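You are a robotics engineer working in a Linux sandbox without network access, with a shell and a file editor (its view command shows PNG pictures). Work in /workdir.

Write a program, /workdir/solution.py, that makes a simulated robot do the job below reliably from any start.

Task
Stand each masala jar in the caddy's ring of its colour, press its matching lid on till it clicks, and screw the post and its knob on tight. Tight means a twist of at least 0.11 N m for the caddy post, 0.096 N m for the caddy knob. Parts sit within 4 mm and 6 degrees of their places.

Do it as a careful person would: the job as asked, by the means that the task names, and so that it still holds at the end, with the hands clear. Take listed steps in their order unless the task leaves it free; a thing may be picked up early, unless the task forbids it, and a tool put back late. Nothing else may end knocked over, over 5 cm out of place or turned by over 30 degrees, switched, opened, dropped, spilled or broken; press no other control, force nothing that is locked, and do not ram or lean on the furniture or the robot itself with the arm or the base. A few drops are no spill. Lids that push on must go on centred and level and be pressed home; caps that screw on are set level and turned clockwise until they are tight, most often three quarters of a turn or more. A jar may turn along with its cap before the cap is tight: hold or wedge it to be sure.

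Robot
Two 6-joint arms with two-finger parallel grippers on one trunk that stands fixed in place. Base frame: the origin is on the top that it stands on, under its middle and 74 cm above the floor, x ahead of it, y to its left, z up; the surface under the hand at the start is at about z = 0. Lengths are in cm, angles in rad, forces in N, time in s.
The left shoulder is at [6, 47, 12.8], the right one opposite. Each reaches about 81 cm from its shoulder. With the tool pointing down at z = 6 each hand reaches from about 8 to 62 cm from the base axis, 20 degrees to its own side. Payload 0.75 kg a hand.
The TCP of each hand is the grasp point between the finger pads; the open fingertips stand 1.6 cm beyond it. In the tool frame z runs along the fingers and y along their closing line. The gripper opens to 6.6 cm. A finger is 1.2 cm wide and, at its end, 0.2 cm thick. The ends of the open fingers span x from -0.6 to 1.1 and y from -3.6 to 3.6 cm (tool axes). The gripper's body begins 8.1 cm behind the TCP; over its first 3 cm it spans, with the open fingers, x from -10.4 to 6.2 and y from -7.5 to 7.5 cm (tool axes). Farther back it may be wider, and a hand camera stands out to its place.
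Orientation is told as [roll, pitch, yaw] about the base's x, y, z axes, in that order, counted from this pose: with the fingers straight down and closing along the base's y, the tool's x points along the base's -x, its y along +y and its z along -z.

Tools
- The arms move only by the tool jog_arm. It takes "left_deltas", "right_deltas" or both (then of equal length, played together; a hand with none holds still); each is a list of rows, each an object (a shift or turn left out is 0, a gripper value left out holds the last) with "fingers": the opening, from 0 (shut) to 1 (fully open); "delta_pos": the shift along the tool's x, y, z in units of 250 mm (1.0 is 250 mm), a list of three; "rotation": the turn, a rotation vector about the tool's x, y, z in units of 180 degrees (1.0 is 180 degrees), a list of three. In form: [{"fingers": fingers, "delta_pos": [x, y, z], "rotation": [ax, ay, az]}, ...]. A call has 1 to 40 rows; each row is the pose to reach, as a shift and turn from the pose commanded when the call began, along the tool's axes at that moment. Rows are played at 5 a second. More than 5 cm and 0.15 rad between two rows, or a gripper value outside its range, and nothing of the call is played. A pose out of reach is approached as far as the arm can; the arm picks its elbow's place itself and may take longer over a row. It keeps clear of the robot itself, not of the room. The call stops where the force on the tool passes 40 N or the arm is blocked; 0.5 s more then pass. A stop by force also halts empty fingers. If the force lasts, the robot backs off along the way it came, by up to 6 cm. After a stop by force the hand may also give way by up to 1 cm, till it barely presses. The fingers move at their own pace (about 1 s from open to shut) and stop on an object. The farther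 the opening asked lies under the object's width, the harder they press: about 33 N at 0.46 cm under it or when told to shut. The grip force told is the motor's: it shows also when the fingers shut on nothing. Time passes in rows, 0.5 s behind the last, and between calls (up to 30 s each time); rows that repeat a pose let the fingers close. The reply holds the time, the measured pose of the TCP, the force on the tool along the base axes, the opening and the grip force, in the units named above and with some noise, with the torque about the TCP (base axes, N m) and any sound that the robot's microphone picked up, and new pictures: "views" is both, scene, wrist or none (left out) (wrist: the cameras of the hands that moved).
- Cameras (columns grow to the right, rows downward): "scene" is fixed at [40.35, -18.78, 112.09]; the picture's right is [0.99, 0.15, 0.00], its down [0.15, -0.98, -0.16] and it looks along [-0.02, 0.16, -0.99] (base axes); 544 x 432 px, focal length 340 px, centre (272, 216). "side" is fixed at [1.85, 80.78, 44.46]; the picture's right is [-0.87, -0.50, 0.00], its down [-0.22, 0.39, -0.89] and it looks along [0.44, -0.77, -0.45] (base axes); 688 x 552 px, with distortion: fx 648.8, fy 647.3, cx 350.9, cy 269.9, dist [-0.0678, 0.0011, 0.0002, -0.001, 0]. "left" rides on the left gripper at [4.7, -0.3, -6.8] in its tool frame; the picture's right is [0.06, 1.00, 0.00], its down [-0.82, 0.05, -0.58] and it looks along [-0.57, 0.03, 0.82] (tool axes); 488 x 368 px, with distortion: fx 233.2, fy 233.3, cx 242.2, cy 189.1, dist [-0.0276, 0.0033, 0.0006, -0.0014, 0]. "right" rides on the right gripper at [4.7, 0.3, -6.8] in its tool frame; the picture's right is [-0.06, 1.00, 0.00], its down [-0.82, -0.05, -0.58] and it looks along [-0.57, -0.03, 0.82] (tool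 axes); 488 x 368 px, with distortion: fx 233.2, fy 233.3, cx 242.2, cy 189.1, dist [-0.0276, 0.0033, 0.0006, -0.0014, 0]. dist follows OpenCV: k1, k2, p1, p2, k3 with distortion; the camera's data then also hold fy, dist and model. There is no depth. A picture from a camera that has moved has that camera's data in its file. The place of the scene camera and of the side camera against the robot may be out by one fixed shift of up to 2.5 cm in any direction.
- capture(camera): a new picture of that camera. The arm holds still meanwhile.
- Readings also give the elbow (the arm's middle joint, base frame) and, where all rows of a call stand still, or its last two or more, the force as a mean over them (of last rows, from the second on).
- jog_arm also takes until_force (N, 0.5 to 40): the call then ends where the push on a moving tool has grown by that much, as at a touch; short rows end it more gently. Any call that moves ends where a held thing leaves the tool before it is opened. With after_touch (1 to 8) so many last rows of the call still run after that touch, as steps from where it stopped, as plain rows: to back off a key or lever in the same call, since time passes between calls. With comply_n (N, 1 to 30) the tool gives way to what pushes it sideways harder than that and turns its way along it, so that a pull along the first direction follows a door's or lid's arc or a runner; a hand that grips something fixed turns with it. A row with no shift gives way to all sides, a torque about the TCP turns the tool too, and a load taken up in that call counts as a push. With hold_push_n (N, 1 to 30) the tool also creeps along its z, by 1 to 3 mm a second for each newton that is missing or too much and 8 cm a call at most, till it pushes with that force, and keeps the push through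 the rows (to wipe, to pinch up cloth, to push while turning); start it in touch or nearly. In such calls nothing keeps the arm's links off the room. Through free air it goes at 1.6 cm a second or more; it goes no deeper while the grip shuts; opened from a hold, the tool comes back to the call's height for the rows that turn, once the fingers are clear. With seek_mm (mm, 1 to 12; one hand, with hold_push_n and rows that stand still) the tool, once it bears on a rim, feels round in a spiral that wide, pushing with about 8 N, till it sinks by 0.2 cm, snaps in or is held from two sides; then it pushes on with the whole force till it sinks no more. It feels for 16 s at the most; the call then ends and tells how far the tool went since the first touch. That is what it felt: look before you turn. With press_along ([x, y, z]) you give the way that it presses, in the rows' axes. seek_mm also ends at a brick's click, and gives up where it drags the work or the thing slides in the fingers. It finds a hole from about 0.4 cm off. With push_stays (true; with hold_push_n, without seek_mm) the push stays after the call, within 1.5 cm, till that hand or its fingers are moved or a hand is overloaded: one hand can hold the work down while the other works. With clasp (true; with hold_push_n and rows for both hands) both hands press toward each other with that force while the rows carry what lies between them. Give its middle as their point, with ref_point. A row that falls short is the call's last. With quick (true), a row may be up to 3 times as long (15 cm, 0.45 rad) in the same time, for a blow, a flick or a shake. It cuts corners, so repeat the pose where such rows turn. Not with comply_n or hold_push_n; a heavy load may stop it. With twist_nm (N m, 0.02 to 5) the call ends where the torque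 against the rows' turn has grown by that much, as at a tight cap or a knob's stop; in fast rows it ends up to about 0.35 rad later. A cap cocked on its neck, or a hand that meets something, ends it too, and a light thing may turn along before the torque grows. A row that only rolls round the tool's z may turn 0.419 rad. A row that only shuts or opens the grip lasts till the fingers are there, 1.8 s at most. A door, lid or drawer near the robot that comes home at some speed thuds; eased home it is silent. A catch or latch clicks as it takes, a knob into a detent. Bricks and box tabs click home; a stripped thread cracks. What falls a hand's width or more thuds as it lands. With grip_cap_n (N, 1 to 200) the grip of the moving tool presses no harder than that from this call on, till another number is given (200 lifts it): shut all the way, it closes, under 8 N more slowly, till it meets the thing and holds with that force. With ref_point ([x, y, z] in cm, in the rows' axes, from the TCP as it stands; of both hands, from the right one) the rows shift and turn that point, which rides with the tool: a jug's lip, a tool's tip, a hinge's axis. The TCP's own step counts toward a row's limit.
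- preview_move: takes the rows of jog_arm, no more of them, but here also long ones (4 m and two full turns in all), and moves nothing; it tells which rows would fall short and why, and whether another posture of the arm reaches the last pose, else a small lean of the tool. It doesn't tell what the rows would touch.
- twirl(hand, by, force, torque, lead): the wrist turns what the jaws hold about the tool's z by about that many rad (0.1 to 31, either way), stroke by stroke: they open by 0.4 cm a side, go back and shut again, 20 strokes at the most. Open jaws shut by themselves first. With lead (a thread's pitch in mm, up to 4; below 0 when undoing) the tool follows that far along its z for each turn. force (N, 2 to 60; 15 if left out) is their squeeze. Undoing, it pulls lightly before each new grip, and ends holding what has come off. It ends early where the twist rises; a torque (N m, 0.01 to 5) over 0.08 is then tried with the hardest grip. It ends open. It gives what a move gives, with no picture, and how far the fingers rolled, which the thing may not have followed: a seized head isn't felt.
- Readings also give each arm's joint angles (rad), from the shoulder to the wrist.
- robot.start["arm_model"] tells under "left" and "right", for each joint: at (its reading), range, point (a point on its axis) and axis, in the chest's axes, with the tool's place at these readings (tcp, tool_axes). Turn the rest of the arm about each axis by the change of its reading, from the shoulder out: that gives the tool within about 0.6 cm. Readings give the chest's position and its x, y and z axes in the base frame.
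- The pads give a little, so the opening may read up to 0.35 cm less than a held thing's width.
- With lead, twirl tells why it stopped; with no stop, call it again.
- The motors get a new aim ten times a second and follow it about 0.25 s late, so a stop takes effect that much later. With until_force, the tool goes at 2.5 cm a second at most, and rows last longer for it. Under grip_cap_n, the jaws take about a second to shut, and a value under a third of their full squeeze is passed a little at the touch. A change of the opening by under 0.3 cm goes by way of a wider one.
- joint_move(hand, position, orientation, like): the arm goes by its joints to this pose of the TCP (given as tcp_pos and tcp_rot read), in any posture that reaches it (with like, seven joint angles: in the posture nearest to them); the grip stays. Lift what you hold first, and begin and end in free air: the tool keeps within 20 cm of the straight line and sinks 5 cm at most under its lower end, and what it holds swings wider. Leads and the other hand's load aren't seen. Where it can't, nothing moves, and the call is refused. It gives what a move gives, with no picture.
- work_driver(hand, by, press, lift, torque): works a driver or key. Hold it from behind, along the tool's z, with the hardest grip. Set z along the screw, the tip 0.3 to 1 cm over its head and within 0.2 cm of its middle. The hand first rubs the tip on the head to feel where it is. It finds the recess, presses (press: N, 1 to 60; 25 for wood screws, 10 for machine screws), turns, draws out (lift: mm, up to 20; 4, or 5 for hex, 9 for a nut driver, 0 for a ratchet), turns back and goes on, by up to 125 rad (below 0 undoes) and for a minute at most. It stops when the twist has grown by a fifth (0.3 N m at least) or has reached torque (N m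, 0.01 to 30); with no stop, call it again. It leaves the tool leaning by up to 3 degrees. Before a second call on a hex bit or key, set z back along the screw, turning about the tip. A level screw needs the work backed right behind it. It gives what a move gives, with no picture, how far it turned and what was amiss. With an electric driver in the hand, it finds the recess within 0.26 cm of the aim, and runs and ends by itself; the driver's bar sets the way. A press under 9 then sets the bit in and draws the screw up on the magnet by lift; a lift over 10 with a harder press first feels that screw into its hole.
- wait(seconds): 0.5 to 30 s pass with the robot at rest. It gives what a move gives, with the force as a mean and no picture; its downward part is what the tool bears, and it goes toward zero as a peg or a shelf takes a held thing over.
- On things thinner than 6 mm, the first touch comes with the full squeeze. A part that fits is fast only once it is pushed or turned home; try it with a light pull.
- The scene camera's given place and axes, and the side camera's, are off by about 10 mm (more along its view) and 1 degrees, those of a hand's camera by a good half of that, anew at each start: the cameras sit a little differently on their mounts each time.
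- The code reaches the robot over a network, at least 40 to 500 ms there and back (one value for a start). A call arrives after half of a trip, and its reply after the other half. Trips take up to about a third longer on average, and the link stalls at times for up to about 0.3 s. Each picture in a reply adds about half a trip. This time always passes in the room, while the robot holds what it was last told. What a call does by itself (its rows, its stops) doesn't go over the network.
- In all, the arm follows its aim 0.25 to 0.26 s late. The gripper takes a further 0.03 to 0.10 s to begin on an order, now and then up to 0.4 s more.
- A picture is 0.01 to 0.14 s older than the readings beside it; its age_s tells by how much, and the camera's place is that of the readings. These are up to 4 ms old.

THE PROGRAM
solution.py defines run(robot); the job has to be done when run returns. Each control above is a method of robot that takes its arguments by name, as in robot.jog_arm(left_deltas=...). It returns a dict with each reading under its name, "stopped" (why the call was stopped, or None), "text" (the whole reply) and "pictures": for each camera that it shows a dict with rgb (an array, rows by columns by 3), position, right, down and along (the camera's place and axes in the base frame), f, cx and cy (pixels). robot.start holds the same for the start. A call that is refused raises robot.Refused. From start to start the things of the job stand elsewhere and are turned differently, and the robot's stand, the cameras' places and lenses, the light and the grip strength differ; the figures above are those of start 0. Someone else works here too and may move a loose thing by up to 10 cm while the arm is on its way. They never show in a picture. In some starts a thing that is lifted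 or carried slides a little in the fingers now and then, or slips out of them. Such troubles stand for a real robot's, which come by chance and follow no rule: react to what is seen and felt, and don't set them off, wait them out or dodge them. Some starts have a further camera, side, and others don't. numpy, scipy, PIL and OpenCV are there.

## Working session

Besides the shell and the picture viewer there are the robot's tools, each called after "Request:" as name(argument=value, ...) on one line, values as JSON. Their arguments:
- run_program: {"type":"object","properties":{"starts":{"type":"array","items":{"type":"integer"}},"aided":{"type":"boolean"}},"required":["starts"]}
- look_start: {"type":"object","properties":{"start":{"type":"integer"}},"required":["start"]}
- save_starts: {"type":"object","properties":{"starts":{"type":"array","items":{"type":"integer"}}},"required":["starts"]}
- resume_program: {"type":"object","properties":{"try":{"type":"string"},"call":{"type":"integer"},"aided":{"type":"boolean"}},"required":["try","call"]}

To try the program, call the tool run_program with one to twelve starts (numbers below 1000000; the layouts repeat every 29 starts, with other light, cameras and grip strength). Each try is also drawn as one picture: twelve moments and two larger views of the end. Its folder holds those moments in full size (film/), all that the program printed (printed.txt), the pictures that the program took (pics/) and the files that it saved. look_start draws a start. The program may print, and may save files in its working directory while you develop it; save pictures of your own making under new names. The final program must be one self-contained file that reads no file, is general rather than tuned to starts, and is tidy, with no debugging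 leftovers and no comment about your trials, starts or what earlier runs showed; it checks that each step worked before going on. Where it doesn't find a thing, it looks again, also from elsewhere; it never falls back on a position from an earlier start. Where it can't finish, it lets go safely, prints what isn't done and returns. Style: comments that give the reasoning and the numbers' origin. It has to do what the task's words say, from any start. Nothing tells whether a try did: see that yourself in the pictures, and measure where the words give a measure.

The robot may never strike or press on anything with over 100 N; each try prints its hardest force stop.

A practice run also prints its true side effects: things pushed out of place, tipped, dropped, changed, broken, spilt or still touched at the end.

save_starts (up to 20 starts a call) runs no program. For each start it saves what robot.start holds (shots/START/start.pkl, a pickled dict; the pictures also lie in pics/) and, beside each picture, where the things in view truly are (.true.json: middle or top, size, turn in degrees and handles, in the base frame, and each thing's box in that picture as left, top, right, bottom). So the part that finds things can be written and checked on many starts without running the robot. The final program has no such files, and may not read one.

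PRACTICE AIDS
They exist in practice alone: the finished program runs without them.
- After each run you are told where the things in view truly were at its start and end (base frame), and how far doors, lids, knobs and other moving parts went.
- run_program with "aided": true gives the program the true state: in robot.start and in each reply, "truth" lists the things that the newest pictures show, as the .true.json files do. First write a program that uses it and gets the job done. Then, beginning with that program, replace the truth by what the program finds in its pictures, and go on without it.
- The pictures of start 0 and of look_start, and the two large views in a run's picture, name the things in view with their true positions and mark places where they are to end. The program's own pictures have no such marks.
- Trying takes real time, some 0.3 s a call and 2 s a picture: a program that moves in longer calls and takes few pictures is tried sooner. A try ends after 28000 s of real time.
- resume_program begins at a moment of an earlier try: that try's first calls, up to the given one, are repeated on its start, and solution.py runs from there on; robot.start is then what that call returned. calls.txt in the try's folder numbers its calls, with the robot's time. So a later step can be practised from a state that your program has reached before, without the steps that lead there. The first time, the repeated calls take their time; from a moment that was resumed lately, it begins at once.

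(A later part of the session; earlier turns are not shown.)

```bash
cd /workdir; cat src/a_head.py src/d_arm.py
```

```text
"""Assemble the spice caddy: eight jars, their lids, then the post and its knob.

The arms' readings are off by up to 6 degrees, so each arm first calibrates itself and its camera
on the caddy.  Every part is then measured from close by before it is gripped, again in the
fingers, and once more where it was put.  Lengths are in cm, angles in rad, forces in N.
"""
import itertools
import re

import cv2
import numpy as np
from scipy.optimize import least_squares, linear_sum_assignment
from scipy.spatial.transform import Rotation

UP = np.array([0.0, 0.0, 1.0])
LEVEL = np.eye(3)


class Trouble(Exception):
    """A step did not work; the message says what was seen or felt."""


# ---------------------------------------------------------------- geometry and kinematics

def turn(vector):
    """Rotation matrix (or matrices) of a rotation vector."""
    return Rotation.from_rotvec(vector).as_matrix()


def turn_vector(matrix):
    return Rotation.from_matrix(matrix).as_rotvec()


def about_y(angle):
    c, s = np.cos(angle), np.sin(angle)
    return np.array([[c, 0, s], [0, 1, 0], [-s, 0, c]])


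def about_z(angle):
    c, s = np.cos(angle), np.sin(angle)
    return np.array([[c, -s, 0], [s, c, 0], [0, 0, 1]])


def heading(angle):
    return np.array([np.cos(angle), np.sin(angle), 0.0])


def bearing(vector):
    return np.arctan2(vector[1], vector[0])


def wrap(angle):
    return (angle + np.pi) % (2 * np.pi) - np.pi


def apart(a, b):
    """Horizontal distance."""
    return np.hypot(a[..., 0] - b[..., 0], a[..., 1] - b[..., 1])


def tilt(axes):
    """Angle between a thing's own z axis and the vertical."""
    return np.arccos(np.clip(axes[2, 2], -1, 1))


FINGERS_DOWN = np.diag([-1.0, 1.0, -1.0])


def tool_axes(yaw, lean=0.0):
    """Fingers down, then leant by `lean` so that they point toward the heading `yaw`."""
    return about_z(yaw) @ about_y(-lean) @ FINGERS_DOWN


# Links of robot.start["arm_model"]; the upper arm is cranked forward by CRANK.
SHOULDER = {"left": np.array([6.0, 47.0, 12.8]), "right": np.array([6.0, -47.0, 12.8])}
UPPER_ARM, FOREARM, HAND, CRANK = 30.59, 30.0, 19.97, 0.1958
JOINT_LOW = np.array([-3.054, -1.815, CRANK + 0.04, -3.054, -1.83, -3.054])   # the elbow stays bent
JOINT_HIGH = np.array([3.054, 1.222, 3.107, 3.054, 2.199, 3.054])


def forward(side, q):
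    """TCP position and tool axes at the joint angles q."""
    axes = about_z(q[0])
    elbow = SHOULDER[side] + axes @ about_y(q[1] + CRANK)[:, 2] * UPPER_ARM
    axes = axes @ about_y(q[1] + q[2])
    wrist = elbow + axes[:, 2] * FOREARM
    axes = axes @ about_z(q[3]) @ about_y(q[4]) @ about_z(q[5])
    return wrist + axes[:, 2] * HAND, axes


def inverse(side, tcp, axes):
    """Joint angles, elbow up.  Beyond reach the elbow comes out straight."""
    wrist = tcp - axes[:, 2] * HAND - SHOULDER[side]
    bend = np.arccos(np.clip((wrist @ wrist - UPPER_ARM ** 2 - FOREARM ** 2)
                             / (2 * UPPER_ARM * FOREARM), -1, 1))
    rise = (np.arctan2(np.hypot(wrist[0], wrist[1]), wrist[2])
            - np.arctan2(FOREARM * np.sin(bend), UPPER_ARM + FOREARM * np.cos(bend)))
    rest = (about_z(bearing(wrist)) @ about_y(rise + bend)).T @ axes
    return np.array([bearing(wrist), rise - CRANK, bend + CRANK, np.arctan2(rest[1, 2], rest[0, 2]),
                     np.arccos(np.clip(rest[2, 2], -1, 1)), np.arctan2(rest[2, 1], -rest[2, 0])])


# ---------------------------------------------------------------- one arm and its camera

OPEN = 6.6   # the gripper's full opening
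EASY_REACH, FULL_REACH = 60.15, 60.48   # shoulder to wrist with the elbow still bent by 0.25 and 0.12 rad


class Arm:
    """An arm, driven in true poses: its readings corrected by the calibrated joint offsets."""

    def __init__(self, robot, side):
        self.robot, self.side, self.shoulder = robot, side, SHOULDER[side]
        self.offsets = np.zeros(6)
        self.reply = robot.start
        self.aim = tcp, axes = self.reading()   # the pose last commanded, in the readings' terms
        self.picture = robot.start["pictures"][side]
        first = View(self.picture)
        self.given_mount = self.mount = (axes.T @ (first.eye - tcp), axes.T @ first.axes)
        self.parked = False
        self.lean = None    # the lean of its trip, until that has ended well
        self.white = None   # what white looks like to its camera
        self.load = None    # the part in its fingers,
        self.foot = self.load_axes = None   # and that part's foot and axes in the tool frame
        self.clicked = False   # whether a click was heard since it took that part
        self.caddy = None   # place and axes of the caddy as this arm measures them

    def reading(self):
        return (np.array(self.reply[self.side + "_tcp_pos"]),
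                Rotation.from_euler("xyz", self.reply[self.side + "_tcp_rot"]).as_matrix() @ FINGERS_DOWN)

    def to_true(self, tcp, axes):
        return forward(self.side, inverse(self.side, tcp, axes) + self.offsets)

    def to_read(self, tcp, axes):
        """The pose to command, kept inside the joints' ranges: a row that fell short would leave
        the robot's commanded pose, from which all rows count, unknown."""
        joints = inverse(self.side, *self.within_reach(tcp, axes, FULL_REACH)) - self.offsets
        return forward(self.side, np.clip(joints, JOINT_LOW + 0.04, JOINT_HIGH - 0.04))

    @property
    def pose(self):
        return self.to_true(*self.reading())

    @property
    def opening(self):
        return self.reply[self.side + "_width"]

    @property
    def holds(self):
        return self.load is not None and abs(self.opening - self.load.shape.width) < 0.5

    @property
    def push(self):
        """How hard the hand presses down, within about 3 N of friction."""
        return self.reply[self.side + "_force"][2]

    @property
    def twist(self):
        """How hard the hand has last turned clockwise, less the 0.035 N m of its roll joint's friction."""
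        return -np.dot(self.reply[self.side + "_ft_torque"], self.reading()[1][:, 2]) - 0.035

    def load_points(self):
        """The rim of the held part's foot in the tool frame, as balls without radius.  A long
        part gets room to slide down."""
        if not self.load:
            return np.zeros((0, 4))
        shape = self.load.shape
        rim = circles(min(shape.pinch + 2.5 - shape.height, 0) * UP[None], shape.radius, 8)[0]
        return np.c_[self.foot + rim @ self.load_axes.T, np.zeros(8)]

    def mount_view(self, view):
        """Give a view of this arm's camera the place that the calibration says it had."""
        view.tcp, view.tool = forward(self.side, view.joints + self.offsets)
        view.eye, view.axes = view.tcp + view.tool @ self.mount[0], view.tool @ self.mount[1]

    def view(self):
        """The hand camera's picture in the last reply."""
        self.picture = self.reply["pictures"][self.side]
        view = View(self.picture)
        view.joints = inverse(self.side, *self.reading())
        self.mount_view(view)
        view.mask_fingers(view.tcp, view.tool, self.opening)
        return view

    def own_view(self):
        """The last picture with its camera given in the tool frame, and the fingers as they are now."""
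        view = View(self.picture)
        view.eye, view.axes = self.mount
        view.mask_fingers(np.zeros(3), LEVEL, self.opening)
        return view

    def match_fingers(self, views):
        """Edges of the open fingers in the mean of some views, where the room blurs away."""
        view = View({**self.picture, "rgb": np.mean([v.rgb for v in views], 0).astype(np.uint8)})
        view.eye, view.axes = self.given_mount
        points, tangents = finger_outline(self.opening)
        inward = view.normals(points, tangents)[1]
        light = cv2.GaussianBlur(np.minimum(view.lab[..., 0], 30), (0, 0), 1.5)

        def darker_inside(shifts):
            at = view.project(points + shifts[:, None])
            return sum((sample(light, at - gap * inward) - sample(light, at + gap * inward)).mean(1)
                       for gap in (2, 5, 10, 18))

        shift, _ = climb(darker_inside, [0.8, 0.8, 0.8], rounds=9, tries=1500)
        return view, fit_outline([view], lambda eye: (points, tangents), shift, LEVEL,
                                 [1, 1, 1, 0.02, 0.02, 0.02])

    def adjust(self, views, matches, fingers=None):
        """Fit the joint offsets, the camera's mount and the caddy's pose to all edges at once."""
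        place, axes = self.caddy
        # What to expect: offsets mostly in the wrist, the mount within 0.6 cm and 0.6 degrees.
        slack = np.r_[np.radians([0.5, 1, 1, 3, 3, 3]), [0.5] * 3, [0.01] * 3, 3, 3, 0.1, 0.2]

        def misses(x):
            self.offsets = x[:6]
            self.mount = (self.given_mount[0] + x[6:9], turn(x[9:12]) @ self.given_mount[1])
            self.caddy = (place * [1, 1, 0] + x[12:15], about_z(x[15]) @ axes)
            parts = []
            for view, (points, edge, normals) in zip(views, matches):
                self.mount_view(view)
                parts.append(((view.project(self.caddy[0] + points @ self.caddy[1].T) - edge) * normals).sum(1))
            if fingers:
                view, (points, edge, normals) = fingers[0], fingers[1].matches[0]
                view.eye, view.axes = self.mount
                parts.append(3 * ((view.project(points) - edge) * normals).sum(1))
            return np.concatenate(parts + [2 * x / slack])

        best = least_squares(misses, np.zeros(16), x_scale=slack).x
        return np.sqrt(np.mean(misses(best)[:-16] ** 2))

    def steps(self, path, step):
        """One pose for each row along a path, within the rows' limits of shift and turn."""
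        last, last_axes = self.aim
        poses = []
        for tcp, axes in path:
            way, swing = np.linalg.norm(tcp - last), turn_vector(last_axes.T @ axes)
            count = int(max(way / step, np.linalg.norm(swing) / 0.148)) + 1
            poses += [(last + share * (tcp - last), last_axes @ turn(share * swing))
                      for share in np.arange(1, count + 1) / count]
            last, last_axes = tcp, axes
        return poses

    def move(self, *path, fingers=None, step=4.9, rest=0, look=False, **options):
        """Go through true poses, then stand still for `rest` rows; the view there if `look`.

        A stop that the caller has not asked for is trouble.
        """
        poses = self.steps([self.to_read(*pose) for pose in path] or [self.aim], step)
        poses += poses[-1:] * max(rest, 2 * look)   # a picture needs the arm at rest
        grip = {} if fingers is None else {"fingers": float(np.clip(fingers / OPEN, 0, 1))}
        for first in range(0, len(poses), 40):
            (start, start_axes), batch = self.aim, poses[first:first + 40]
            rows = [{"delta_pos": (start_axes.T @ (tcp - start) / 25).tolist(),
                     "rotation": (turn_vector(start_axes.T @ axes) / np.pi).tolist(), **grip}
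                    for tcp, axes in batch]
            if look and first + 40 >= len(poses):
                options["views"] = "wrist"
            try:
                self.reply = self.robot.jog_arm(**{self.side + "_deltas": rows}, **options)
            except self.robot.Refused as refusal:
                raise Trouble(f"the {self.side} arm refused a move: {refusal}") from refusal
            self.clicked |= bool(re.search("heard.*(snap|click)", self.reply["text"]))
            short = "out of reach" in self.reply["text"] or np.linalg.norm(self.reading()[0] - batch[-1][0]) > 5
            self.aim = self.reading() if self.reply["stopped"] or short else batch[-1]
            if short and not self.reply["stopped"]:
                raise Trouble(f"the {self.side} arm fell short of its aim")
            if self.reply["stopped"] and "twist_nm" not in options:
                raise Trouble(f"the {self.side} arm stopped: {self.reply['stopped']}")
        return self.view() if look else None

    def arc(self, first, last, bow=0.0):
        """Poses from one to another by the joints' straight way, the height changing evenly;
        half way they are drawn toward the shoulder by `bow`."""
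        ends = [inverse(self.side, *first), inverse(self.side, *last)]

        def pose(share):
            q = ends[0] + share * (ends[1] - ends[0])
            tcp, axes = forward(self.side, q)
            tcp[2] = min(tcp[2], first[0][2] + share * (last[0][2] - first[0][2]))
            return tcp - bow * np.sin(np.pi * share) * heading(q[0]), axes

        shares = np.linspace(0, 1, 11)
        poses = [pose(share) for share in shares]
        rows = np.cumsum([0] + [max(np.linalg.norm(b[0] - a[0]) / 4.4,
                                    np.linalg.norm(turn_vector(a[1].T @ b[1])) / 0.135, 1e-6)
                                for a, b in zip(poses, poses[1:])])
        return [pose(share) for share in np.interp(np.linspace(0, rows[-1], int(rows[-1]) + 2), rows, shares)[1:]]

    def swing(self, tcp, axes, **options):
        """Go to a pose along an arc; for moves above everything on the table."""
        return self.move(*self.arc(self.to_true(*self.aim), (tcp, axes)), **options)

    def shift(self, by, **options):
        """Move the commanded pose along the base axes."""
        tcp, axes = self.to_true(*self.aim)
        return self.move((tcp + by, axes), **options)

    def at(self, point):
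        """Where a point of the tool frame is now."""
        tcp, axes = self.pose
        return tcp + axes @ point

    def steer(self, point, goal, axes, **options):
        """The soft joints rest some millimetres off their aim: add what `point` of the tool frame
        is missing to `goal`, and what the tool is missing to `axes`.  Up to 3 mm too low are left
        alone, as friction that changes sides would make the arm hunt."""
        aim, aim_axes = self.to_true(*self.aim)
        miss, swing = goal - self.at(point), turn_vector(axes @ self.pose[1].T)
        if np.linalg.norm(swing) > 0.015:   # less than that is lost in the wrist's friction
            axes = turn(0.8 * swing) @ aim_axes
        else:
            axes = aim_axes
        miss = [0.9 * miss[0], 0.9 * miss[1], miss[2] - np.clip(miss[2], 0, 0.3)]
        return self.move((aim + aim_axes @ point + miss - axes @ point, axes), step=2, **options)

    def centre(self, point, goal, axes, within, tries=4):
        """Steer sideways only, till the point is over the goal; returns how far off it stays."""
        height = self.at(point)[2]
        for _ in range(tries):
            if apart(self.at(point), goal) > within:
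                self.steer(point, np.r_[goal[:2], max(height, self.at(point)[2])], axes)
        return apart(self.at(point), goal)

    def roll(self, point, axes, angle, sink=0.0, **options):
        """Turn the tool clockwise about the vertical through a point of its frame; returns the
        angle that it got.  What the aim is set off from `axes`, to make up for sag, stays put."""
        aim, aim_axes = self.to_true(*self.aim)
        pivot, sag, roll = aim + aim_axes @ point, aim_axes @ axes.T, inverse(self.side, *self.reading())[5]

        def pose(share):
            turned = sag @ about_z(-share * angle) @ axes
            return pivot - share * sink * UP - turned @ point, turned

        self.move(*map(pose, np.linspace(0, 1, int(abs(angle) / 0.145) + 2)[1:]), **options)
        share = 1.0
        if self.reply["stopped"]:   # a stop makes the measured pose the aim, so the sag is made up anew
            share = (inverse(self.side, *self.reading())[5] - roll) / angle
            self.move(pose(share))
        return share * angle

    def stretch(self, tcp, axes, reach=EASY_REACH):
        """How far a pose lies beyond reach (below 0: within it), measured outward."""
        wrist = tcp - axes[:, 2] * HAND - self.shoulder
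        return np.hypot(wrist[0], wrist[1]) - np.sqrt(max(reach ** 2 - wrist[2] ** 2, 0))

    def within_reach(self, tcp, axes, reach=EASY_REACH):
        """The pose, drawn toward the shoulder as far as it has to be."""
        outward = heading(bearing(tcp - axes[:, 2] * HAND - self.shoulder))
        return tcp - max(self.stretch(tcp, axes, reach), 0) * outward, axes

    def rise(self, by):
        """Poses that take the fingers straight up, so that their pads hook under nothing.  Where
        the arm is too short for that, the tool leans."""
        tcp, axes = self.pose[0], self.to_true(*self.aim)[1]
        hinge = np.cross(heading(bearing(tcp - self.shoulder)), UP)
        return [(top, turn(hinge * max(self.stretch(top, axes), 0) / HAND) @ axes)
                for top in (tcp + by / 2 * UP, tcp + by * UP)]

    def calibrate(self, place, axes):
        """Look at the empty caddy with the wrist turned and leant several ways, and adjust."""
        self.caddy, self.offsets, self.mount = (place, axes), np.zeros(6), self.given_mount
        yaw, distance = bearing(place - self.shoulder), apart(place, self.shoulder)
        views, matches = [], []
        # Distance short of the caddy, shift to the left, height, turn and lean of the tool.
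        for back, aside, height, twist, lean in [(9, -4, 17.5, 1, 0), (10, 0, 18, 0, 0), (9, 4, 17.5, -1, 0),
                                                 (16, 0, 17, 0, 0.5), (20, 0, 27, 0, 0.2)]:
            tcp = (self.shoulder * [1, 1, 0] + np.clip(distance - back, 36, 51) * heading(yaw)
                   + aside * heading(yaw + np.pi / 2) + height * UP)
            view = self.swing(tcp, tool_axes(yaw + twist, lean), look=True)
            fit = match_rings(view, *self.caddy)
            if fit.support > 0.6 and fit.count > 120:
                views.append(view)
                matches.append(fit.matches[0])
                self.adjust(views, matches)
        if len(views) < 4:
            raise Trouble(f"the {self.side} camera did not find the caddy's rings")
        fingers = self.match_fingers(views)
        error = self.adjust(views, matches, fingers)
        if fingers[1].support < 0.7 or error > 0.8:
            raise Trouble(f"the {self.side} arm's calibration does not fit its pictures")
        self.white = seen_colour(views, self.caddy[0] + circles(
            (RINGS[COLOURS.index("white")] + RING_TOP * UP)[None], 2.0, 24)[0] @ self.caddy[1].T)
```

```bash
cd /workdir; cat src/c_shape.py src/e_find.py src/f_bench.py
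```

```text
# ---------------------------------------------------------------- the parts' shapes

class Shape:
    """A round part, given by its profile: (radius, height) from the foot up.

    It is pinched `pinch` above its foot, where the shut fingers read `width`.  From very close,
    its outline is to be trusted from the height `sharp` up.
    """

    def __init__(self, name, profile, pinch=None, width=None, creases=(), sharp=-1):
        self.name, self.pinch, self.width, self.creases, self.sharp = name, pinch, width, creases, sharp
        self.r, self.z = np.array(profile, float).T
        self.radius, self.height = self.r.max(), self.z.max()
        self.tiers = [(r, z) for r, z in profile if not ((self.r >= r) & (self.z > z)).any()]
        # Outward normal of the underside, of each band between two circles, and of the top.
        normals = np.vstack([[0, -1], np.c_[np.diff(self.z), -np.diff(self.r)], [0, 1]])
        self.normals = normals / np.linalg.norm(normals, axis=1, keepdims=True)

    def blocks(self, eye, points, margin=0.0):
        """Which points the part hides from the eye; all in the part's own frame."""
        rays = eye - points
        rays /= np.linalg.norm(rays, axis=1, keepdims=True)
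        span = self.radius + self.height / 2
        middle = np.maximum((([0, 0, self.height / 2] - points) * rays).sum(1), span + 0.2)
        walk = points[:, None] + rays[:, None] * (middle[:, None] + np.linspace(-span, span, 60))[..., None]
        radius = np.interp(walk[..., 2], self.z, self.r + margin, left=0, right=0)
        return (np.hypot(walk[..., 0], walk[..., 1]) < radius).any(1)

    def outline(self, eye, spacing=0.3):
        """Points and tangents of the silhouette and the visible creases, seen from the eye."""
        distance, toward = max(np.hypot(eye[0], eye[1]), 1e-6), bearing(eye)
        points, tangents = [], []
        for i, (r, z) in enumerate(zip(self.r, self.z)):
            angle = np.linspace(0, 2 * np.pi, int(2 * np.pi * r / spacing) + 6, endpoint=False)
            below, above = (n_r * (distance * np.cos(angle - toward) - r) + n_z * (eye[2] - z) > 0
                            for n_r, n_z in self.normals[i:i + 2])
            (r0, z0), (r1, z1) = self.normals[i:i + 2]
            if r0 * z1 > z0 * r1:   # only a convex corner can be seen in silhouette
                angle = angle[below | above if i in self.creases else below != above]
                points.append(np.c_[r * np.cos(angle), r * np.sin(angle), np.full(len(angle), z)])
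                tangents.append(np.c_[-np.sin(angle), np.cos(angle), np.zeros(len(angle))])
            grazing = (r - z1 / r1 * (eye[2] - z)) / distance if i + 1 < len(self.r) and r1 > 0.01 else 2
            if abs(grazing) < 1:
                for angle in toward + np.array([-1, 1]) * np.arccos(grazing):
                    first, last = (self.r[k] * heading(angle) + self.z[k] * UP for k in (i, i + 1))
                    count = int(np.linalg.norm(last - first) / spacing) + 1
                    points.append(first + (np.arange(count)[:, None] + 0.5) / count * (last - first))
                    tangents.append(np.tile(last - first, (count, 1)))
        points, tangents = np.vstack(points), np.vstack(tangents)
        seen = ~self.blocks(eye, points, -0.04)
        return points[seen], tangents[seen]

    def hull(self, place, axes):
        """Points all over the part's surface, in a given pose."""
        return place + np.vstack([circles(z * UP[None], r, 16)[0] for r, z in zip(self.r, self.z)]) @ axes.T

    def sharp_outline(self, eye):
        points, tangents = self.outline(eye)
        return points[points[:, 2] > self.sharp], tangents[points[:, 2] > self.sharp]


# Profiles fitted to close pictures from several sides.
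JAR = Shape("jar", [(2.53, 0), (2.87, 6.2), (2.8, 6.4)], 4.9, 5.43)
LID = Shape("lid", [(3.2, 0), (3.2, 0.52), (2.7, 0.98), (0.72, 1.4), (0.75, 2.0), (0.62, 2.4),
                    (0.33, 2.87), (0.1, 3.0)], 2.0, 1.38)
POST = Shape("post", [(1.55, 0), (1.55, 0.45), (0.88, 0.6), (0.88, 10.32), (0.8, 10.4), (0.29, 10.41),
                      (0.29, 11.38), (0.18, 11.5)], 6.8, 1.66, creases=(4,), sharp=10)   # its shaft mirrors
KNOB = Shape("knob", [(1.22, 0), (1.22, 1.6), (1.82, 1.62), (1.82, 2.95), (1.5, 3.3)], 1.3, 3.62)
# The caddy is a round plate with eight rings and, in its middle, a hub that bears the post's stud.
PLATE = Shape("plate", [(12.5, 0), (12.5, 1.0)])
RING = Shape("ring", [(3.26, 0), (3.26, 1.8)], creases=(1,))
HUB = Shape("hub", [(1.95, 0), (1.62, 0.73), (0.28, 0.75), (0.28, 2.0)], creases=(1,))

# The rings follow each other counter-clockwise in this order; the numbers are OpenCV hues.
HUES = {"blue": 112, "red": 0, "white": None, "pink": 168,
        "green": 60, "orange": 13, "purple": 135, "yellow": 26}
COLOURS = list(HUES)
RINGS = 9.09 * np.array([heading(i * np.pi / 4) for i in range(8)])
RING_TOP = PLATE.height + RING.height


def circles(centres, radius, count):
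    """Points and tangents of level circles."""
    spokes = np.array([heading(a) for a in np.linspace(0, 2 * np.pi, count, endpoint=False)])
    return ((centres[:, None] + radius * spokes).reshape(-1, 3),
            np.tile(np.cross(UP, spokes), (len(centres), 1)))


RING_OUTLINE = circles(RINGS + RING_TOP * UP, RING.radius, 48)


def colour_maps(view):
    """For each colour, how well every pixel and its neighbours match it, from 0 to 1."""
    hue, saturation, value = cv2.split(cv2.cvtColor(view.rgb, cv2.COLOR_RGB2HSV).astype(np.float32))
    maps = {}
    for colour, own in HUES.items():
        if own is None:
            match = np.clip((50 - saturation) / 20, 0, 1) * np.clip((value - 80) / 30, 0, 1)
        else:
            match = np.exp(-0.5 * (((hue - own + 90) % 180 - 90) / 5) ** 2) * (value > 30)
            match *= np.clip((saturation - (60 if colour in ("pink", "green", "purple") else 130)) / 40, 0, 1)
        maps[colour] = cv2.GaussianBlur((match * view.clear).astype(np.float32), (0, 0), 2)
    return maps


def ring_score(view, maps, places, axes, tops=(RING_TOP,) * 8):
    """How well the rings' colours show where each of many poses of the caddy would put them.

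    tops are the heights of the rings, or of the jars or lids that fill them.
    """
    total = 0
    for colour, ring, top in zip(COLOURS, RINGS, tops):
        points = circles((ring + top * UP)[None], 2.7, 10)[0]
        world = places[:, None] + points @ np.swapaxes(axes, -1, -2)
        total = total + sample(maps[colour], view.project(world)).mean(1) * (0.3 if colour == "white" else 1)
    return total


def search_caddy(view, near, within, tops=(RING_TOP,) * 8):
    """By its ring colours alone, the caddy's score (up to 7.3), place and axes."""
    maps = colour_maps(view)
    grid = np.mgrid[-within:within + 0.1:1.5, -within:within + 0.1:1.5, 0:1].reshape(3, -1).T + near
    yaws = np.radians(np.arange(0, 360, 9))
    scores = np.array([ring_score(view, maps, grid, about_z(yaw), tops) for yaw in yaws])
    i, j = np.unravel_index(scores.argmax(), scores.shape)
    x, score = climb(lambda x: ring_score(view, maps, grid[j] + x * [1, 1, 0], turn((yaws[i] + x[:, 2:]) * UP), tops),
                     [0.8, 0.8, 0.08], rounds=4)
    return score, grid[j] + x * [1, 1, 0], about_z(yaws[i] + x[2])


def match_rings(view, place, axes):
    """The empty caddy's pose, free in all six ways, in the picture of an uncalibrated camera."""
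    maps = colour_maps(view)
    x, _ = climb(lambda x: ring_score(view, maps, place + x[:, :3], turn(x[:, 3:]) @ axes),
                 [2, 2, 1, 0.05, 0.05, 0.1])
    return fit_outline([view], lambda eye: RING_OUTLINE, place + x[:3], turn(x[3:]) @ axes,
                       [2, 2, 2, 0.1, 0.1, 0.1], (10, 8, 8, 6, 6, 4, 4, 3, 2, 2))



# ---------------------------------------------------------------- finding the parts

def edge_field(view):
    """Each pixel's edge direction as a doubled angle: near length 1 on a clear edge, 0 if plain."""
    smooth = cv2.GaussianBlur(view.lab, (0, 0), 0.7)
    gx, gy = (cv2.Sobel(smooth, cv2.CV_32F, *order) / 8 for order in ((1, 0), (0, 1)))
    xx, yy, xy = (cv2.GaussianBlur((a * b).sum(2), (0, 0), 0.8) for a, b in ((gx, gx), (gy, gy), (gx, gy)))
    grain = 1.2   # Lab units per pixel; the wood's grain and the sensor's noise stay below it
    return np.dstack([(xx - yy) / (xx + yy + grain ** 2), 2 * xy / (xx + yy + grain ** 2), view.clear])


def outline_match(view, field, shape, places):
    """For a part standing at each place: its outline's summed match with the edges, and the
    visible share, both as fractions of the whole outline."""
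    match, share = np.zeros((2, len(places)), np.float32)
    away = view.eye - places
    band = np.round(np.hypot(away[:, 0], away[:, 1]) / 2)   # one outline serves 2 cm of distance
    shown = sample(view.clear, view.project(places + shape.height / 2 * UP)) > 0.5
    shown &= (np.linalg.norm(away, axis=1) < 58) & (-away @ view.axes[:, 2] > 4)
    for ring in np.unique(band[shown]):
        chosen = shown & (band == ring)
        points, tangents = shape.outline(np.array([2 * ring + 0.1, 0, away[0, 2]]), 0.55)
        tangents /= np.linalg.norm(tangents, axis=1, keepdims=True)
        facing = turn(np.arctan2(away[chosen, 1], away[chosen, 0])[:, None] * UP)
        to_camera = (np.swapaxes(facing, 1, 2) @ view.axes).astype(np.float32)
        local = np.float32(points) @ to_camera - np.float32(away[chosen] @ view.axes)[:, None]
        along = np.float32(tangents) @ to_camera
        dx, dy = (along[..., i] * local[..., 2] - along[..., 2] * local[..., i] for i in (0, 1))
        cos, sin, clear = np.moveaxis(sample(field, view.pixels(local)), -1, 0)
        agreement = (cos * (dy * dy - dx * dx) - sin * 2 * dx * dy) / (dx * dx + dy * dy + 1e-9)
        match[chosen], share[chosen] = (agreement * clear).mean(1), clear.mean(1)
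    return match, share


def scan(views, shapes, low, high):
    """Parts that stand on the table between two corners: (score, shape, place), best first.

    All views vote on one grid.  Where two finds overlap, the better one stays.
    """
    pitch = min(view.eye[2] for view in views) / 90   # about 2.5 px
    grid = np.moveaxis(np.mgrid[low[0]:high[0]:pitch, low[1]:high[1]:pitch, 0.2:1], 0, -1)[:, :, 0]
    fields, finds = [edge_field(view) for view in views], []
    for shape in shapes:
        votes, weight = 0, 0.25   # a place seen only in part, or once, counts for less
        for view, field in zip(views, fields):
            match, share = (m.reshape(grid.shape[:2]) for m in outline_match(view, field, shape, grid.reshape(-1, 3)))
            votes, weight = votes + cv2.dilate(match, np.ones((3, 3))), weight + share
        score = cv2.GaussianBlur(votes / weight, (0, 0), 0.8)
        peaks = (score >= cv2.dilate(score, np.ones((9, 9)))) & (score > 0.2)
        finds += [(value, shape, place) for value, place in zip(score[peaks], grid[peaks])]
    kept = []
    for value, shape, place in sorted(finds, key=lambda find: -find[0]):
        if all(apart(place, other) > 0.9 * (shape.radius + rival.radius) for _, rival, other in kept):
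            kept.append((value, shape, place))
    return kept


def find_wall(views, middle):
    """The x of the table's back edge, 34 to 40 cm behind the caddy: the line, to both sides of
    the card, across which the colour changes most."""
    grid = np.moveaxis(np.mgrid[32:42:0.25, -60:61:2, 0:1], 0, -1)[:, :, 0]
    grid, change = grid[:, np.abs(grid[0, :, 1]) > 24] + middle * [1, 1, 0], 0
    for view in views:
        lab, clear = (sample(image, view.project(grid)) for image in (view.lab, view.clear))
        change = change + ((lab[4:] - lab[:-4]) * (clear[4:] * clear[:-4])[..., None]).sum(1)
    return grid[2 + np.linalg.norm(change, axis=1).argmax(), 0, 0]


def fit_close(view, shape, place):
    """A standing part in a view from between the fingers, where a guess that is 4 mm off already
    lies beyond the search windows."""
    best = max((fit_outline([view], shape.sharp_outline, place + shift, LEVEL, [0.2, 0.2, 0.2, 0, 0, 0], WIDE)
                for shift in np.mgrid[-1:2, -1:2, -1:2].reshape(3, -1).T * 0.35), key=lambda fit: fit.support)
    return fit_outline([view], shape.outline, best.place, LEVEL, [0.1, 0.1, 0.1, 0, 0, 0], (3, 2, 2))


def colour_misses(views, white, shape, place, axes=LEVEL):
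    """How far a part's colour is from each of the eight, on a wheel of hue with white in its middle."""
    inside = np.vstack([circles(z * UP[None], 0.7 * np.interp(z, shape.z, shape.r), 12)[0]
                        for z in np.linspace(0.1, 0.9, 7) * shape.height])
    rgb = seen_colour(views, place + inside @ axes.T) / white
    hue, saturation, _ = cv2.cvtColor(np.float32(rgb / rgb.max())[None, None], cv2.COLOR_RGB2HSV)[0, 0]
    wheel = [0 if own is None else (0.8 if colour == "pink" else 1) * np.exp(2j * np.radians(own))
             for colour, own in HUES.items()]
    return np.abs(min(saturation / 0.47, 1) * np.exp(1j * np.radians(hue)) - np.array(wheel))


# ---------------------------------------------------------------- the bench, and room to move

TRAY_RIM = 1.8   # the height of the two trays that flank the caddy


class Part:
    """One of the 18 parts: where its foot was last seen, and its seat in the caddy's frame."""

    def __init__(self, shape, colour=None):
        self.shape, self.colour = shape, colour
        self.name = f"{colour} {shape.name}" if colour else shape.name
        self.place, self.axes = None, LEVEL
        self.seat = None    # measured once it is mounted
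        self.fast = False   # clicked on or caught by its thread: it must not be lifted any more
        self.blanks = []    # places where a close look did not find it
        self.troubles = 0


def hand_points(opening):
    """Corners of the fingers and of the gripper's body in the tool frame, each with a radius."""
    points = []
    for mirror in (-1, 1):
        # A finger widens and thickens from its tip up: x from, x to, thickness, z.
        for x0, x1, thickness, z in [(-0.3, 0.8, 0.14, 1.62), (-0.6, 1.1, 0.75, 0.3), (-1.1, 1.35, 1.35, -1),
                                     (-2, 2, 2.4, -3.3), (-2.7, 2.7, 3, -5.5)]:
            points += [(x, mirror * (opening / 2 + thickness), z, 0) for x in (x0, x1)]
        # The rail, the camera on the +x side and the block on the -x side.
        points += [(x, mirror * y, z, 0.7) for x, y, z in [
            (3, 7.5, -8.1), (-3, 7.5, -8.1), (0, 7.5, -11), (3, 4, -8.1), (-3, 4, -8.1), (3, 1, -8.1),
            (6.2, 1.2, -6.2), (-7, 2.5, -10), (-10.4, 2.5, -9.5), (-12, 2.5, -14)]]
    return np.array(points + [(0, 0, -HAND, 5)])


class Bench:
    """What stands round the arms."""

    def __init__(self, middle):
        self.caddy = self.middle = middle   # the caddy starts midway between the table's ends
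        self.wall = middle[0] + 34          # as near as it can be, till it is measured
        self.parts = ([Part(shape, colour) for shape in (JAR, LID) for colour in COLOURS]
                      + [Part(POST), Part(KNOB)])

    def part(self, shape, colour=None):
        return next(part for part in self.parts if part.shape is shape and part.colour == colour)

    def base(self, part):
        """The part that this one is mounted on; None for those that stand on the caddy itself."""
        below = {LID: JAR, KNOB: POST}.get(part.shape)
        return below and self.part(below, part.colour)

    def furniture_room(self, points):
        """Distance to the walls at the table's right and back edges, and to the instruction card,
        which leans back by 35 degrees."""
        x, y, z = np.moveaxis(points - [self.wall, self.middle[1], 0], -1, 0)
        card = np.maximum.reduce([np.abs(y) - 22, 0.82 * (-21 - x) + 0.57 * z, z - 25])
        return np.minimum.reduce([62.5 + y, -x, card])

    def is_table(self, place):
        """Whether a loose part could stand there."""
        return (self.furniture_room(place) > 0 and place[1] < self.middle[1] + 63 and apart(place, self.caddy) > PLATE.radius + 1
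                and apart(place, UP) > 6 and all(apart(place, s) > 11 for s in SHOULDER.values()))

    def room(self, points, radii, skip, doubt=0.0):
        """Least distance of balls (along the last axis) from everything but the part `skip`.

        Round things count as upright cylinders, loose ones `doubt` wider than they are.  With
        any doubt, the rim of a tray may be anywhere.
        """
        posts = [(0, 0, 2.5, 200), (0, 0, 5.5, 6), (*self.caddy[:2], PLATE.radius + doubt, RING_TOP)]
        # The arms' feet and shoulders, with the margin that the robot itself keeps from them.
        posts += [(*s[:2], r, top) for s in SHOULDER.values() for r, top in [(11, 3), (8.8, 19)]]
        posts += [(*part.place[:2], r + doubt, part.place[2] + z) for part in self.parts
                  if part is not skip and part.place is not None for r, z in part.shape.tiers]
        posts = np.array(posts + [(0, 0, 200, TRAY_RIM)] * (doubt > 0))
        gaps = np.maximum(apart(points[..., None, :], posts) - posts[:, 2], points[..., 2:] - posts[:, 3])
        return (np.minimum(gaps.min(-1), self.furniture_room(points)) - radii).min(-1)

    def elbow_room(self, arm, poses):
        """For each pose, the room round the elbow, whose housing stands out 7.3 cm.  It swings
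        back toward the wall when the hand comes near its shoulder."""
        joints = [inverse(arm.side, *pose) for pose in poses]
        return self.furniture_room(np.array(
            [arm.shoulder + about_z(q[0]) @ about_y(q[1] + CRANK)[:, 2] * UPPER_ARM for q in joints])) - 7.3

    def arm_room(self, arm, poses, opening, skip, doubt=0.0, load=np.zeros((0, 4))):
        """For each pose, the room round the hand, what it carries and the elbow."""
        balls = np.vstack([hand_points(opening), load])
        points = np.array([tcp + balls[:, :3] @ axes.T for tcp, axes in poses])
        return np.minimum(self.room(points, balls[:, 3], skip, doubt), self.elbow_room(arm, poses))

    def free_spot(self, part):
        """Where both arms reach and a part can wait: the bare strip in front of the caddy."""
        spots = np.mgrid[11:26, -22:23, 0:1].reshape(3, -1).T
        spots = spots[(spots[:, 0] < 18) | (np.abs(spots[:, 1]) <= 10)] + self.middle * [0, 1, 0]   # clear of the trays
        room = self.room(spots[:, None] + UP, part.shape.radius, part)
        farther = np.max([apart(spots, shoulder) for shoulder in SHOULDER.values()], 0)
        return spots[np.argmax(np.minimum(room, 4) + 0.15 * np.minimum(room, 9) - 0.15 * farther)]


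# ---------------------------------------------------------------- how to hold a part

LEANS = np.array([-0.45, -0.3, -0.15, 0, 0.06, 0.12, 0.18, 0.25, 0.35, 0.45, 0.55])


def pinch_point(shape):
    """The tool frame's point that goes to a part's axis: the middle of the pads' tips, or the
    wrist's own axis for a part that is to be screwed."""
    return np.array([0.0 if shape in (POST, KNOB) else 0.25, 0, 1.2])


def grip_pose(shape, place, axes):
    return place + shape.pinch * UP - axes @ pinch_point(shape), axes


def look_pose(shape, place, axes):
    """From where a part is measured before it is gripped: just above it, and 6 cm back."""
    return grip_pose(shape, place + (shape.height - shape.pinch + 1.4) * UP - 6 * axes[:, 2], axes)


def gape(width):
    """The opening with which the fingers go round a part."""
    return min(1.4 * width + 1.3, OPEN)


def grips(bench, arm, part, place, rise):
    """For each of LEANS, the cost of the best yaw to hold the part at a place, and that yaw.

    The tool leans about the closing line only, so that both pads meet the part at one height.
    The hand must be able to rise straight up from there by `rise`.
    """
    yaws = bearing(place - arm.shoulder) + np.radians(np.arange(-140, 141, 10))
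    costs = np.full((len(LEANS), len(yaws)), np.inf)
    for i, lean in enumerate(LEANS):
        for j, yaw in enumerate(yaws):
            tcp, axes = grip_pose(part.shape, place, tool_axes(yaw, lean))
            poses = [(tcp, axes), (tcp + rise * UP, axes)]
            stretch, q = arm.stretch(*poses[1]), np.array([inverse(arm.side, *pose) for pose in poses])
            if stretch < 0 and ((q > JOINT_LOW + 0.12) & (q < JOINT_HIGH - 0.12)).all():
                room = min(bench.arm_room(arm, poses, gape(part.shape.width), part).min(),
                           bench.arm_room(arm, [look_pose(part.shape, place, axes)], OPEN, part)[0])
                costs[i, j] = (4 * lean ** 2 + 0.12 * q[0, 5] ** 2 + 0.15 * max(stretch + 2, 0) ** 2
                               + 2 * max(1.5 - room, 0) ** 2 + 20 * max(0.4 - room, 0))
    return costs.min(1), yaws[costs.argmin(1)]
```

```bash
cd /workdir; cat src/b_view.py; cat dev/driver.py dev/watch.py
```

```text
# ---------------------------------------------------------------- pictures

# Three edges of a finger's silhouette as the hand camera sees them, each from its first to its
# second point: tool x, y beyond half the opening, tool z.  Triangulated from several openings.
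FINGER_EDGES = np.array([[[1.31, 1.33, -0.98], [0.82, 0.135, 1.59]],
                         [[0.62, -0.01, 1.62], [-0.10, -0.01, 1.64]],
                         [[-0.35, 0.04, 1.17], [-2.65, 0.68, -5.05]]])


def finger_outline(opening):
    """Points along both fingers' silhouettes, and tangents, in the tool frame."""
    points, tangents = [], []
    for mirror in (-1, 1):
        for (first, last), count in zip(FINGER_EDGES + [0, opening / 2, 0], (14, 6, 20)):
            points.append(np.linspace(first, last, count) * [1, mirror, 1])
            tangents.append(np.tile((last - first) * [1, mirror, 1] * mirror, (count, 1)))
    return np.vstack(points), np.vstack(tangents)


class View:
    """A picture with the place and axes of its camera."""

    def __init__(self, picture):
        self.rgb = np.ascontiguousarray(picture["rgb"])
        self.eye = np.array(picture["position"], float)
        self.axes = Rotation.from_matrix(np.array(
            [picture["right"], picture["down"], picture["along"]], float).T).as_matrix()
        self.focal = np.array([picture["f"], picture.get("fy", picture["f"])])
        self.middle = np.array([picture["cx"], picture["cy"]]) - 0.5   # pixel centres are whole
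        self.lens = np.array(picture.get("dist", np.zeros(5)), float)
        lab = cv2.cvtColor(self.rgb.astype(np.float32) / 255, cv2.COLOR_RGB2Lab)
        self.lab = lab * np.float32([1.0, 1.5, 1.5])   # colour counts more than shading
        self.clear = np.zeros(self.rgb.shape[:2], np.float32)
        self.clear[4:-4, 4:-4] = 1

    def pixels(self, local):
        """Where points given in the camera's own frame show in the picture."""
        depth = np.maximum(local[..., 2], 1e-3)
        x, y = np.clip(local[..., 0] / depth, -3, 3), np.clip(local[..., 1] / depth, -3, 3)
        r2 = np.minimum(x * x + y * y, 4)
        k1, k2, p1, p2, _ = self.lens
        gain = 1 + r2 * (k1 + r2 * k2)
        return np.stack([x * gain + 2 * p1 * x * y + p2 * (r2 + 2 * x * x),
                         y * gain + 2 * p2 * x * y + p1 * (r2 + 2 * y * y)], -1) * self.focal + self.middle

    def project(self, points):
        return self.pixels((points - self.eye) @ self.axes)

    def normals(self, points, tangents):
        """Pixels of outline points and the outline's unit normals there."""
        at = self.project(points)
        along = self.project(points + 0.01 * tangents) - at
        along /= np.linalg.norm(along, axis=-1, keepdims=True) + 1e-12
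        return at, np.stack([along[..., 1], -along[..., 0]], -1)

    def mask(self, points):
        """Leave out what lies behind a convex body, given by points on it."""
        ahead = points[(points - self.eye) @ self.axes[:, 2] > 1]
        if len(ahead):
            cv2.fillConvexPoly(self.clear, cv2.convexHull(np.int32(self.project(ahead))), 0)

    def mask_fingers(self, tcp, axes, opening):
        """Leave out the fingers and all that lies outward of them, with a margin of 4 px."""
        for mirror in (-1, 1):
            edges = (FINGER_EDGES + [0, opening / 2, 0]) * [1, mirror, 1]
            corners = self.project(tcp + edges.reshape(-1, 3) @ axes.T)
            far = 600 * np.array([mirror, 0])
            foot = 3 * corners[-1] - 2 * corners[-2]
            tip = [corners[2, 0], corners[1, 1] - 2]
            polygon = np.int32([corners[0] + far, *corners[:2], tip, *corners[2:], foot, foot + far])
            cv2.fillPoly(self.clear, [polygon], 0)
            cv2.polylines(self.clear, [polygon], True, 0, 7)


def sample(image, at):
    """Bilinear samples of an image at an array of pixels; zero outside it."""
    flat = at.reshape(-1, 2).astype(np.float32)
    padded = np.zeros((len(flat) // 1024 + 1, 1024, 2), np.float32)   # remap takes no long rows
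    padded.reshape(-1, 2)[:len(flat)] = flat
    values = cv2.remap(image, padded, None, cv2.INTER_LINEAR)
    return values.reshape((-1,) + image.shape[2:])[:len(flat)].reshape(at.shape[:-1] + image.shape[2:])


def seen_colour(views, points):
    """Median RGB at some points of the room."""
    pixels = []
    for view in views:
        at = view.project(points)
        pixels.append(sample(view.rgb, at)[sample(view.clear, at) > 0.5])
    return np.median(np.vstack(pixels), 0) if sum(map(len, pixels)) else np.ones(3)


def find_edges(view, at, normals, window, least=2.5):
    """The strongest edge near each pixel, sought along its normal: pixels and which were found."""
    steps = np.arange(-window - 1, window + 1.01, 0.5)
    across = at[:, None] + normals[:, None] * steps[:, None]
    profile = sample(view.lab, across)
    slope = np.linalg.norm(profile[:, 2:] - profile[:, :-2], axis=2)
    steps = steps[1:-1]
    peak = (slope[:, 1:-1] >= slope[:, :-2]) & (slope[:, 1:-1] > slope[:, 2:])
    peak &= sample(view.clear, across[:, 2:-2]) > 0.5
    merit = peak * np.sqrt(slope[:, 1:-1]) * np.exp(-0.5 * (steps[1:-1] / (0.8 * window)) ** 2)
    rows, best = np.arange(len(at)), merit.argmax(1) + 1
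    before, top, after = slope[rows, best - 1], slope[rows, best], slope[rows, best + 1]
    shift = steps[best] + 0.25 * (before - after) / np.minimum(before - 2 * top + after, -1e-6)
    found = (merit.max(1) > 0) & (top > least)
    return at + normals * np.where(found, shift, 0)[:, None], found


def climb(score, spread, rounds=7, tries=500):
    """Maximise score(rows of parameters) by random search that narrows on the best so far."""
    generator = np.random.default_rng(0)
    best, spread = np.zeros(len(spread)), np.array(spread, float)
    for _ in range(rounds):
        rows = best + generator.normal(size=(tries, len(spread))) * spread
        rows[0] = best
        scores = score(rows)
        best, spread = rows[scores.argmax()], spread * 0.6
    return best, scores.max()


class Fit:
    """A model's pose as found in pictures, with the edge pixels that bear it out."""

    def __init__(self, place, axes):
        self.place, self.axes = np.array(place, float), axes
        self.matches = []    # per view: model points, their edge pixels, normals
        self.support = 0.0   # share of the visible outline that lies on an edge
        self.count = 0
        self.spread = np.full(6, np.inf)


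WIDE = (12, 10, 8, 6, 5, 4, 3, 2, 2)   # search windows, in px, for a rough first guess


def fit_outline(views, outline, place, axes, slack, windows=(5, 4, 3, 2, 2), hidden=None):
    """Move a model till its outline lies on the pictures' edges.

    outline(eye) gives points and tangents in the model's frame.  slack holds the standard
    deviations of the first guess: three shifts and three turns, along the base axes.
    """
    slack = np.maximum(np.array(slack, float), 1e-5)
    change = np.zeros(6)
    fit = Fit(place, axes)
    for window in windows:
        fit.matches, visible = [], 0
        for view in views:
            points, tangents = outline(fit.axes.T @ (view.eye - fit.place))
            world = fit.place + points @ fit.axes.T
            at, normals = view.normals(world, tangents @ fit.axes.T)
            shown = sample(view.clear, at) > 0.5
            if hidden is not None:
                shown &= ~hidden(view.eye, world)
            edge, found = find_edges(view, at, normals, window)
            found &= shown
            visible += shown.sum()
            fit.matches.append((points[found], edge[found], normals[found]))

        def misses(x):
            moved = turn(x[3:]) @ axes
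            return np.concatenate([((view.project(place + x[:3] + points @ moved.T) - edge) * normals).sum(1)
                                   for view, (points, edge, normals) in zip(views, fit.matches)])

        miss = misses(change)
        slopes = np.array([(misses(change + step) - miss) / 1e-4 for step in np.eye(6) * 1e-4]).T
        step, scale = np.zeros(6), max(0.5, window / 4)
        for _ in range(6):   # reweighted least squares, so that false edges count little
            weight = 1 / (scale ** 2 + (miss + slopes @ step) ** 2)
            stiffness = slopes.T @ (slopes * weight[:, None]) + np.diag(slack ** -2)
            step = -np.linalg.solve(stiffness, slopes.T @ (weight * miss) + change / slack ** 2)
        change += step
        fit.place, fit.axes = place + change[:3], turn(change[3:]) @ axes
    close = np.abs(misses(change)) < 0.8
    ends = np.cumsum([len(points) for points, _, _ in fit.matches])
    fit.matches = [tuple(part[keep] for part in match)
                   for match, keep in zip(fit.matches, np.split(close, ends[:-1]))]
    fit.count, fit.support = close.sum(), close.sum() / max(visible, 1)
    fit.spread = np.sqrt(np.diag(np.linalg.inv(stiffness)))
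    return fit

import sys; sys.path.insert(0,'/workdir/dev')
from watch import *
def run(robot):
    rec=Rec(robot); install(rec); sol.run(rec)
"""Development wrappers: log calls, fits and steps, draw overlays, write checkpoints."""
from harness import *
import sol, traceback
from sol import *
from dv import draw
STATE={}
def log(*a): print(*a,file=STATE['f'],flush=True)
def truth_of(part,p):
    T=[t for t in STATE['rec'].truth or [] if t['name'].endswith(part.shape.name)]
    if not T: return ''
    t=min(T,key=lambda t:apart(np.array(t['centre']),p)); return 'true %s tilt %s'%(t['centre'],t['tilt'])
def install(rec):
    STATE['rec']=rec; STATE['f']=open('detail.txt','w')
    if STATE.get('done'): return
    STATE['done']=True
    fo=sol.fit_outline
    def fit(views,outline,place,axes,slack,*a,**k):
        f=fo(views,outline,place,axes,slack,*a,**k); who=sys._getframe(1).f_code.co_name
        if who not in('match_rings','match_fingers','fit','<genexpr>'):
            n=STATE['rec'].n; log('  [%d] fit %s: d %s turn %s sup %.2f n %d sd %s'%(n,who,f.place-place,np.degrees(turn_vector(f.axes@np.array(axes).T)),f.support,f.count,(10*f.spread[:3])))
            v=views[0]; P=f.place+outline(f.axes.T@(v.eye-f.place))[0]@f.axes.T
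            key=(n,id(v.rgb)); im=STATE['im'] if STATE.get('key')==key else None
            im=draw(v,P,2,(0,255,255) if who!='fit_caddy' else (255,255,0),im); STATE['key'],STATE['im']=key,im
            os.makedirs('ov',exist_ok=True); cv2.imwrite('ov/%03d.jpg'%n,im)
        return f
    sol.fit_outline=fit
    st=sol.Arm.steer
    def steer(self,point,goal,axes,**k):
        r=st(self,point,goal,axes,**k); m=self.at(point)-goal
        if m[2]<-50: m[2]+=99
        u=heading(bearing(goal-self.shoulder)); h=[l for l in self.reply['text'].split('\n') if 'heard' in l]
        log('  [%d] steer r %.2f t %.2f z %.2f ang %.3f F %s'%(STATE['rec'].n,m@u,m@np.cross(UP,u),m[2],np.linalg.norm(turn_vector(axes@self.pose[1].T)),self.reply[self.side+'_force']),*h)
        return r
    sol.Arm.steer=steer
    def wrapm(name):
        f=getattr(sol.Job,name)
        def g(self,*a,**k):
            rec=STATE['rec']; rec.tag=name
            log('[%d t=%s] %s'%(rec.n,max(x.reply['t'] for x in self.arms),name),*[getattr(x,'name',getattr(x,'side','')) for x in a])
            if name=='trip': pickle.dump(self,open('state_%d.pkl'%rec.n,'wb'))
            try: r=f(self,*a,**k)
            except Trouble as e:
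                log('  TROUBLE in',name,e); raise
            if name=='plan': log('  plan',r[0].side,'lean %.2f yaws %.2f %.2f'%r[1:4],'from',a[0].place,'wait',r[4])
            if name=='pick' and r: log('  width',a[0].opening,'grip',a[0].reply[a[0].side+'_grip_force'])
            if name=='find_thread': log('  on stud z %.2f'%(a[0].at(a[0].foot)[2]-a[1][2]))
            if name=='check_seat': log('  seat off',a[1].seat-self.seat_of(a[1]),'tilt %.1f'%np.degrees(tilt(a[1].axes)),truth_of(a[1],a[1].place))
            return r
        setattr(sol.Job,name,g)
    bo=sol.Job.bring_over
    def bring(self,arm,*a,**k):
        r=bo(self,arm,*a,**k); T=STATE['rec'].truth or []; sh=arm.load.shape
        c=[t for t in T if 'caddy' in t['name']]
        if sh is LID and c:
            g=np.array(c[0]['centre'])+(r[0]-arm.caddy[0]); lid=min([t for t in T if t['name'].endswith('lid')] or c,key=lambda t:apart(np.array(t['centre']),g)); jar=min([t for t in T if t['name'].endswith('jar')] or c,key=lambda t:apart(np.array(t['centre']),g))
            e=[x for x in STATE['seen'] if x[0]==arm.side][-1]
            log('  true lid-jar',np.array(lid['centre'])-jar['centre'],'thought',e[1]-r[0],'tilt',lid['tilt'])
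        return r
    sol.Job.bring_over=bring
    ml=sol.Job.measure_load; STATE['seen']=[]
    def mload(self,arm,*a,**k):
        f0,a0=arm.foot,arm.load_axes
        r=ml(self,arm,*a,**k); STATE['seen'].append((arm.side,r[1])); n=STATE['rec'].n; v=a[0]
        log('  [%d] load: d %s turn %s'%(n,arm.foot-f0,np.degrees(turn_vector(arm.load_axes@a0.T))),'foot',arm.foot,'at',r[1])
        im=draw(v,r[1]+r[0].outline(r[2].T@(v.eye-r[1]))[0]@r[2].T,2,(255,0,255)); STATE['key'],STATE['im']=(n,id(v.rgb)),im
        os.makedirs('ov',exist_ok=True); cv2.imwrite('ov/%03d.jpg'%n,im)
        return r
    sol.Job.measure_load=mload
    rg=sol.Job.regrip
    def regrip(self,arm,goal,axes,*a):
        p=arm.load; log('  stroke end: tw %.3f z %.2f'%(arm.twist,arm.at(arm.foot)[2]-goal[2]),arm.reply['stopped']); r=rg(self,arm,goal,axes,*a); log('  regrip z %.2f width %.2f foot %s'%(p.place[2]-goal[2],arm.opening,arm.foot),[(t['centre'],t['yaw']) for t in STATE['rec'].truth or [] if 'caddy' in t['name']]); return r
    sol.Job.regrip=regrip
    rl=sol.Arm.roll
    def roll(self,point,axes,angle,*a,**k):
        r=rl(self,point,axes,angle,*a,**k)
        if self.load: log('  [%d] roll %.2f of %.2f tw %.3f'%(STATE['rec'].n,r,angle,self.twist))
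        return r
    sol.Arm.roll=roll
    for n in ('trip','plan','pick','put_down','bring_over','stand_jar','press_lid','find_thread','screw','check_seat','search','recover','find_caddy'):
        if hasattr(sol.Job,n): wrapm(n)
sol.Shape.__reduce__=lambda s:(shape_named,(s.name,))
def shape_named(n): return getattr(sol,n.upper())
def resume(robot,run,n):
    rec,job=restore(robot,run,n); job.robot=rec
    for a in job.arms: a.robot=rec; a.clicked=False; a.picture=getattr(a,"picture",None)
    for a in job.arms: a.lean=getattr(a,'lean',None)
    job.bench.wall=getattr(job.bench,"wall",74.)
    for p in job.bench.parts: p.fast=getattr(p,'fast',False); p.troubles=getattr(p,"troubles",0); p.blanks=getattr(p,"blanks",[])
    install(rec); return rec,job
```

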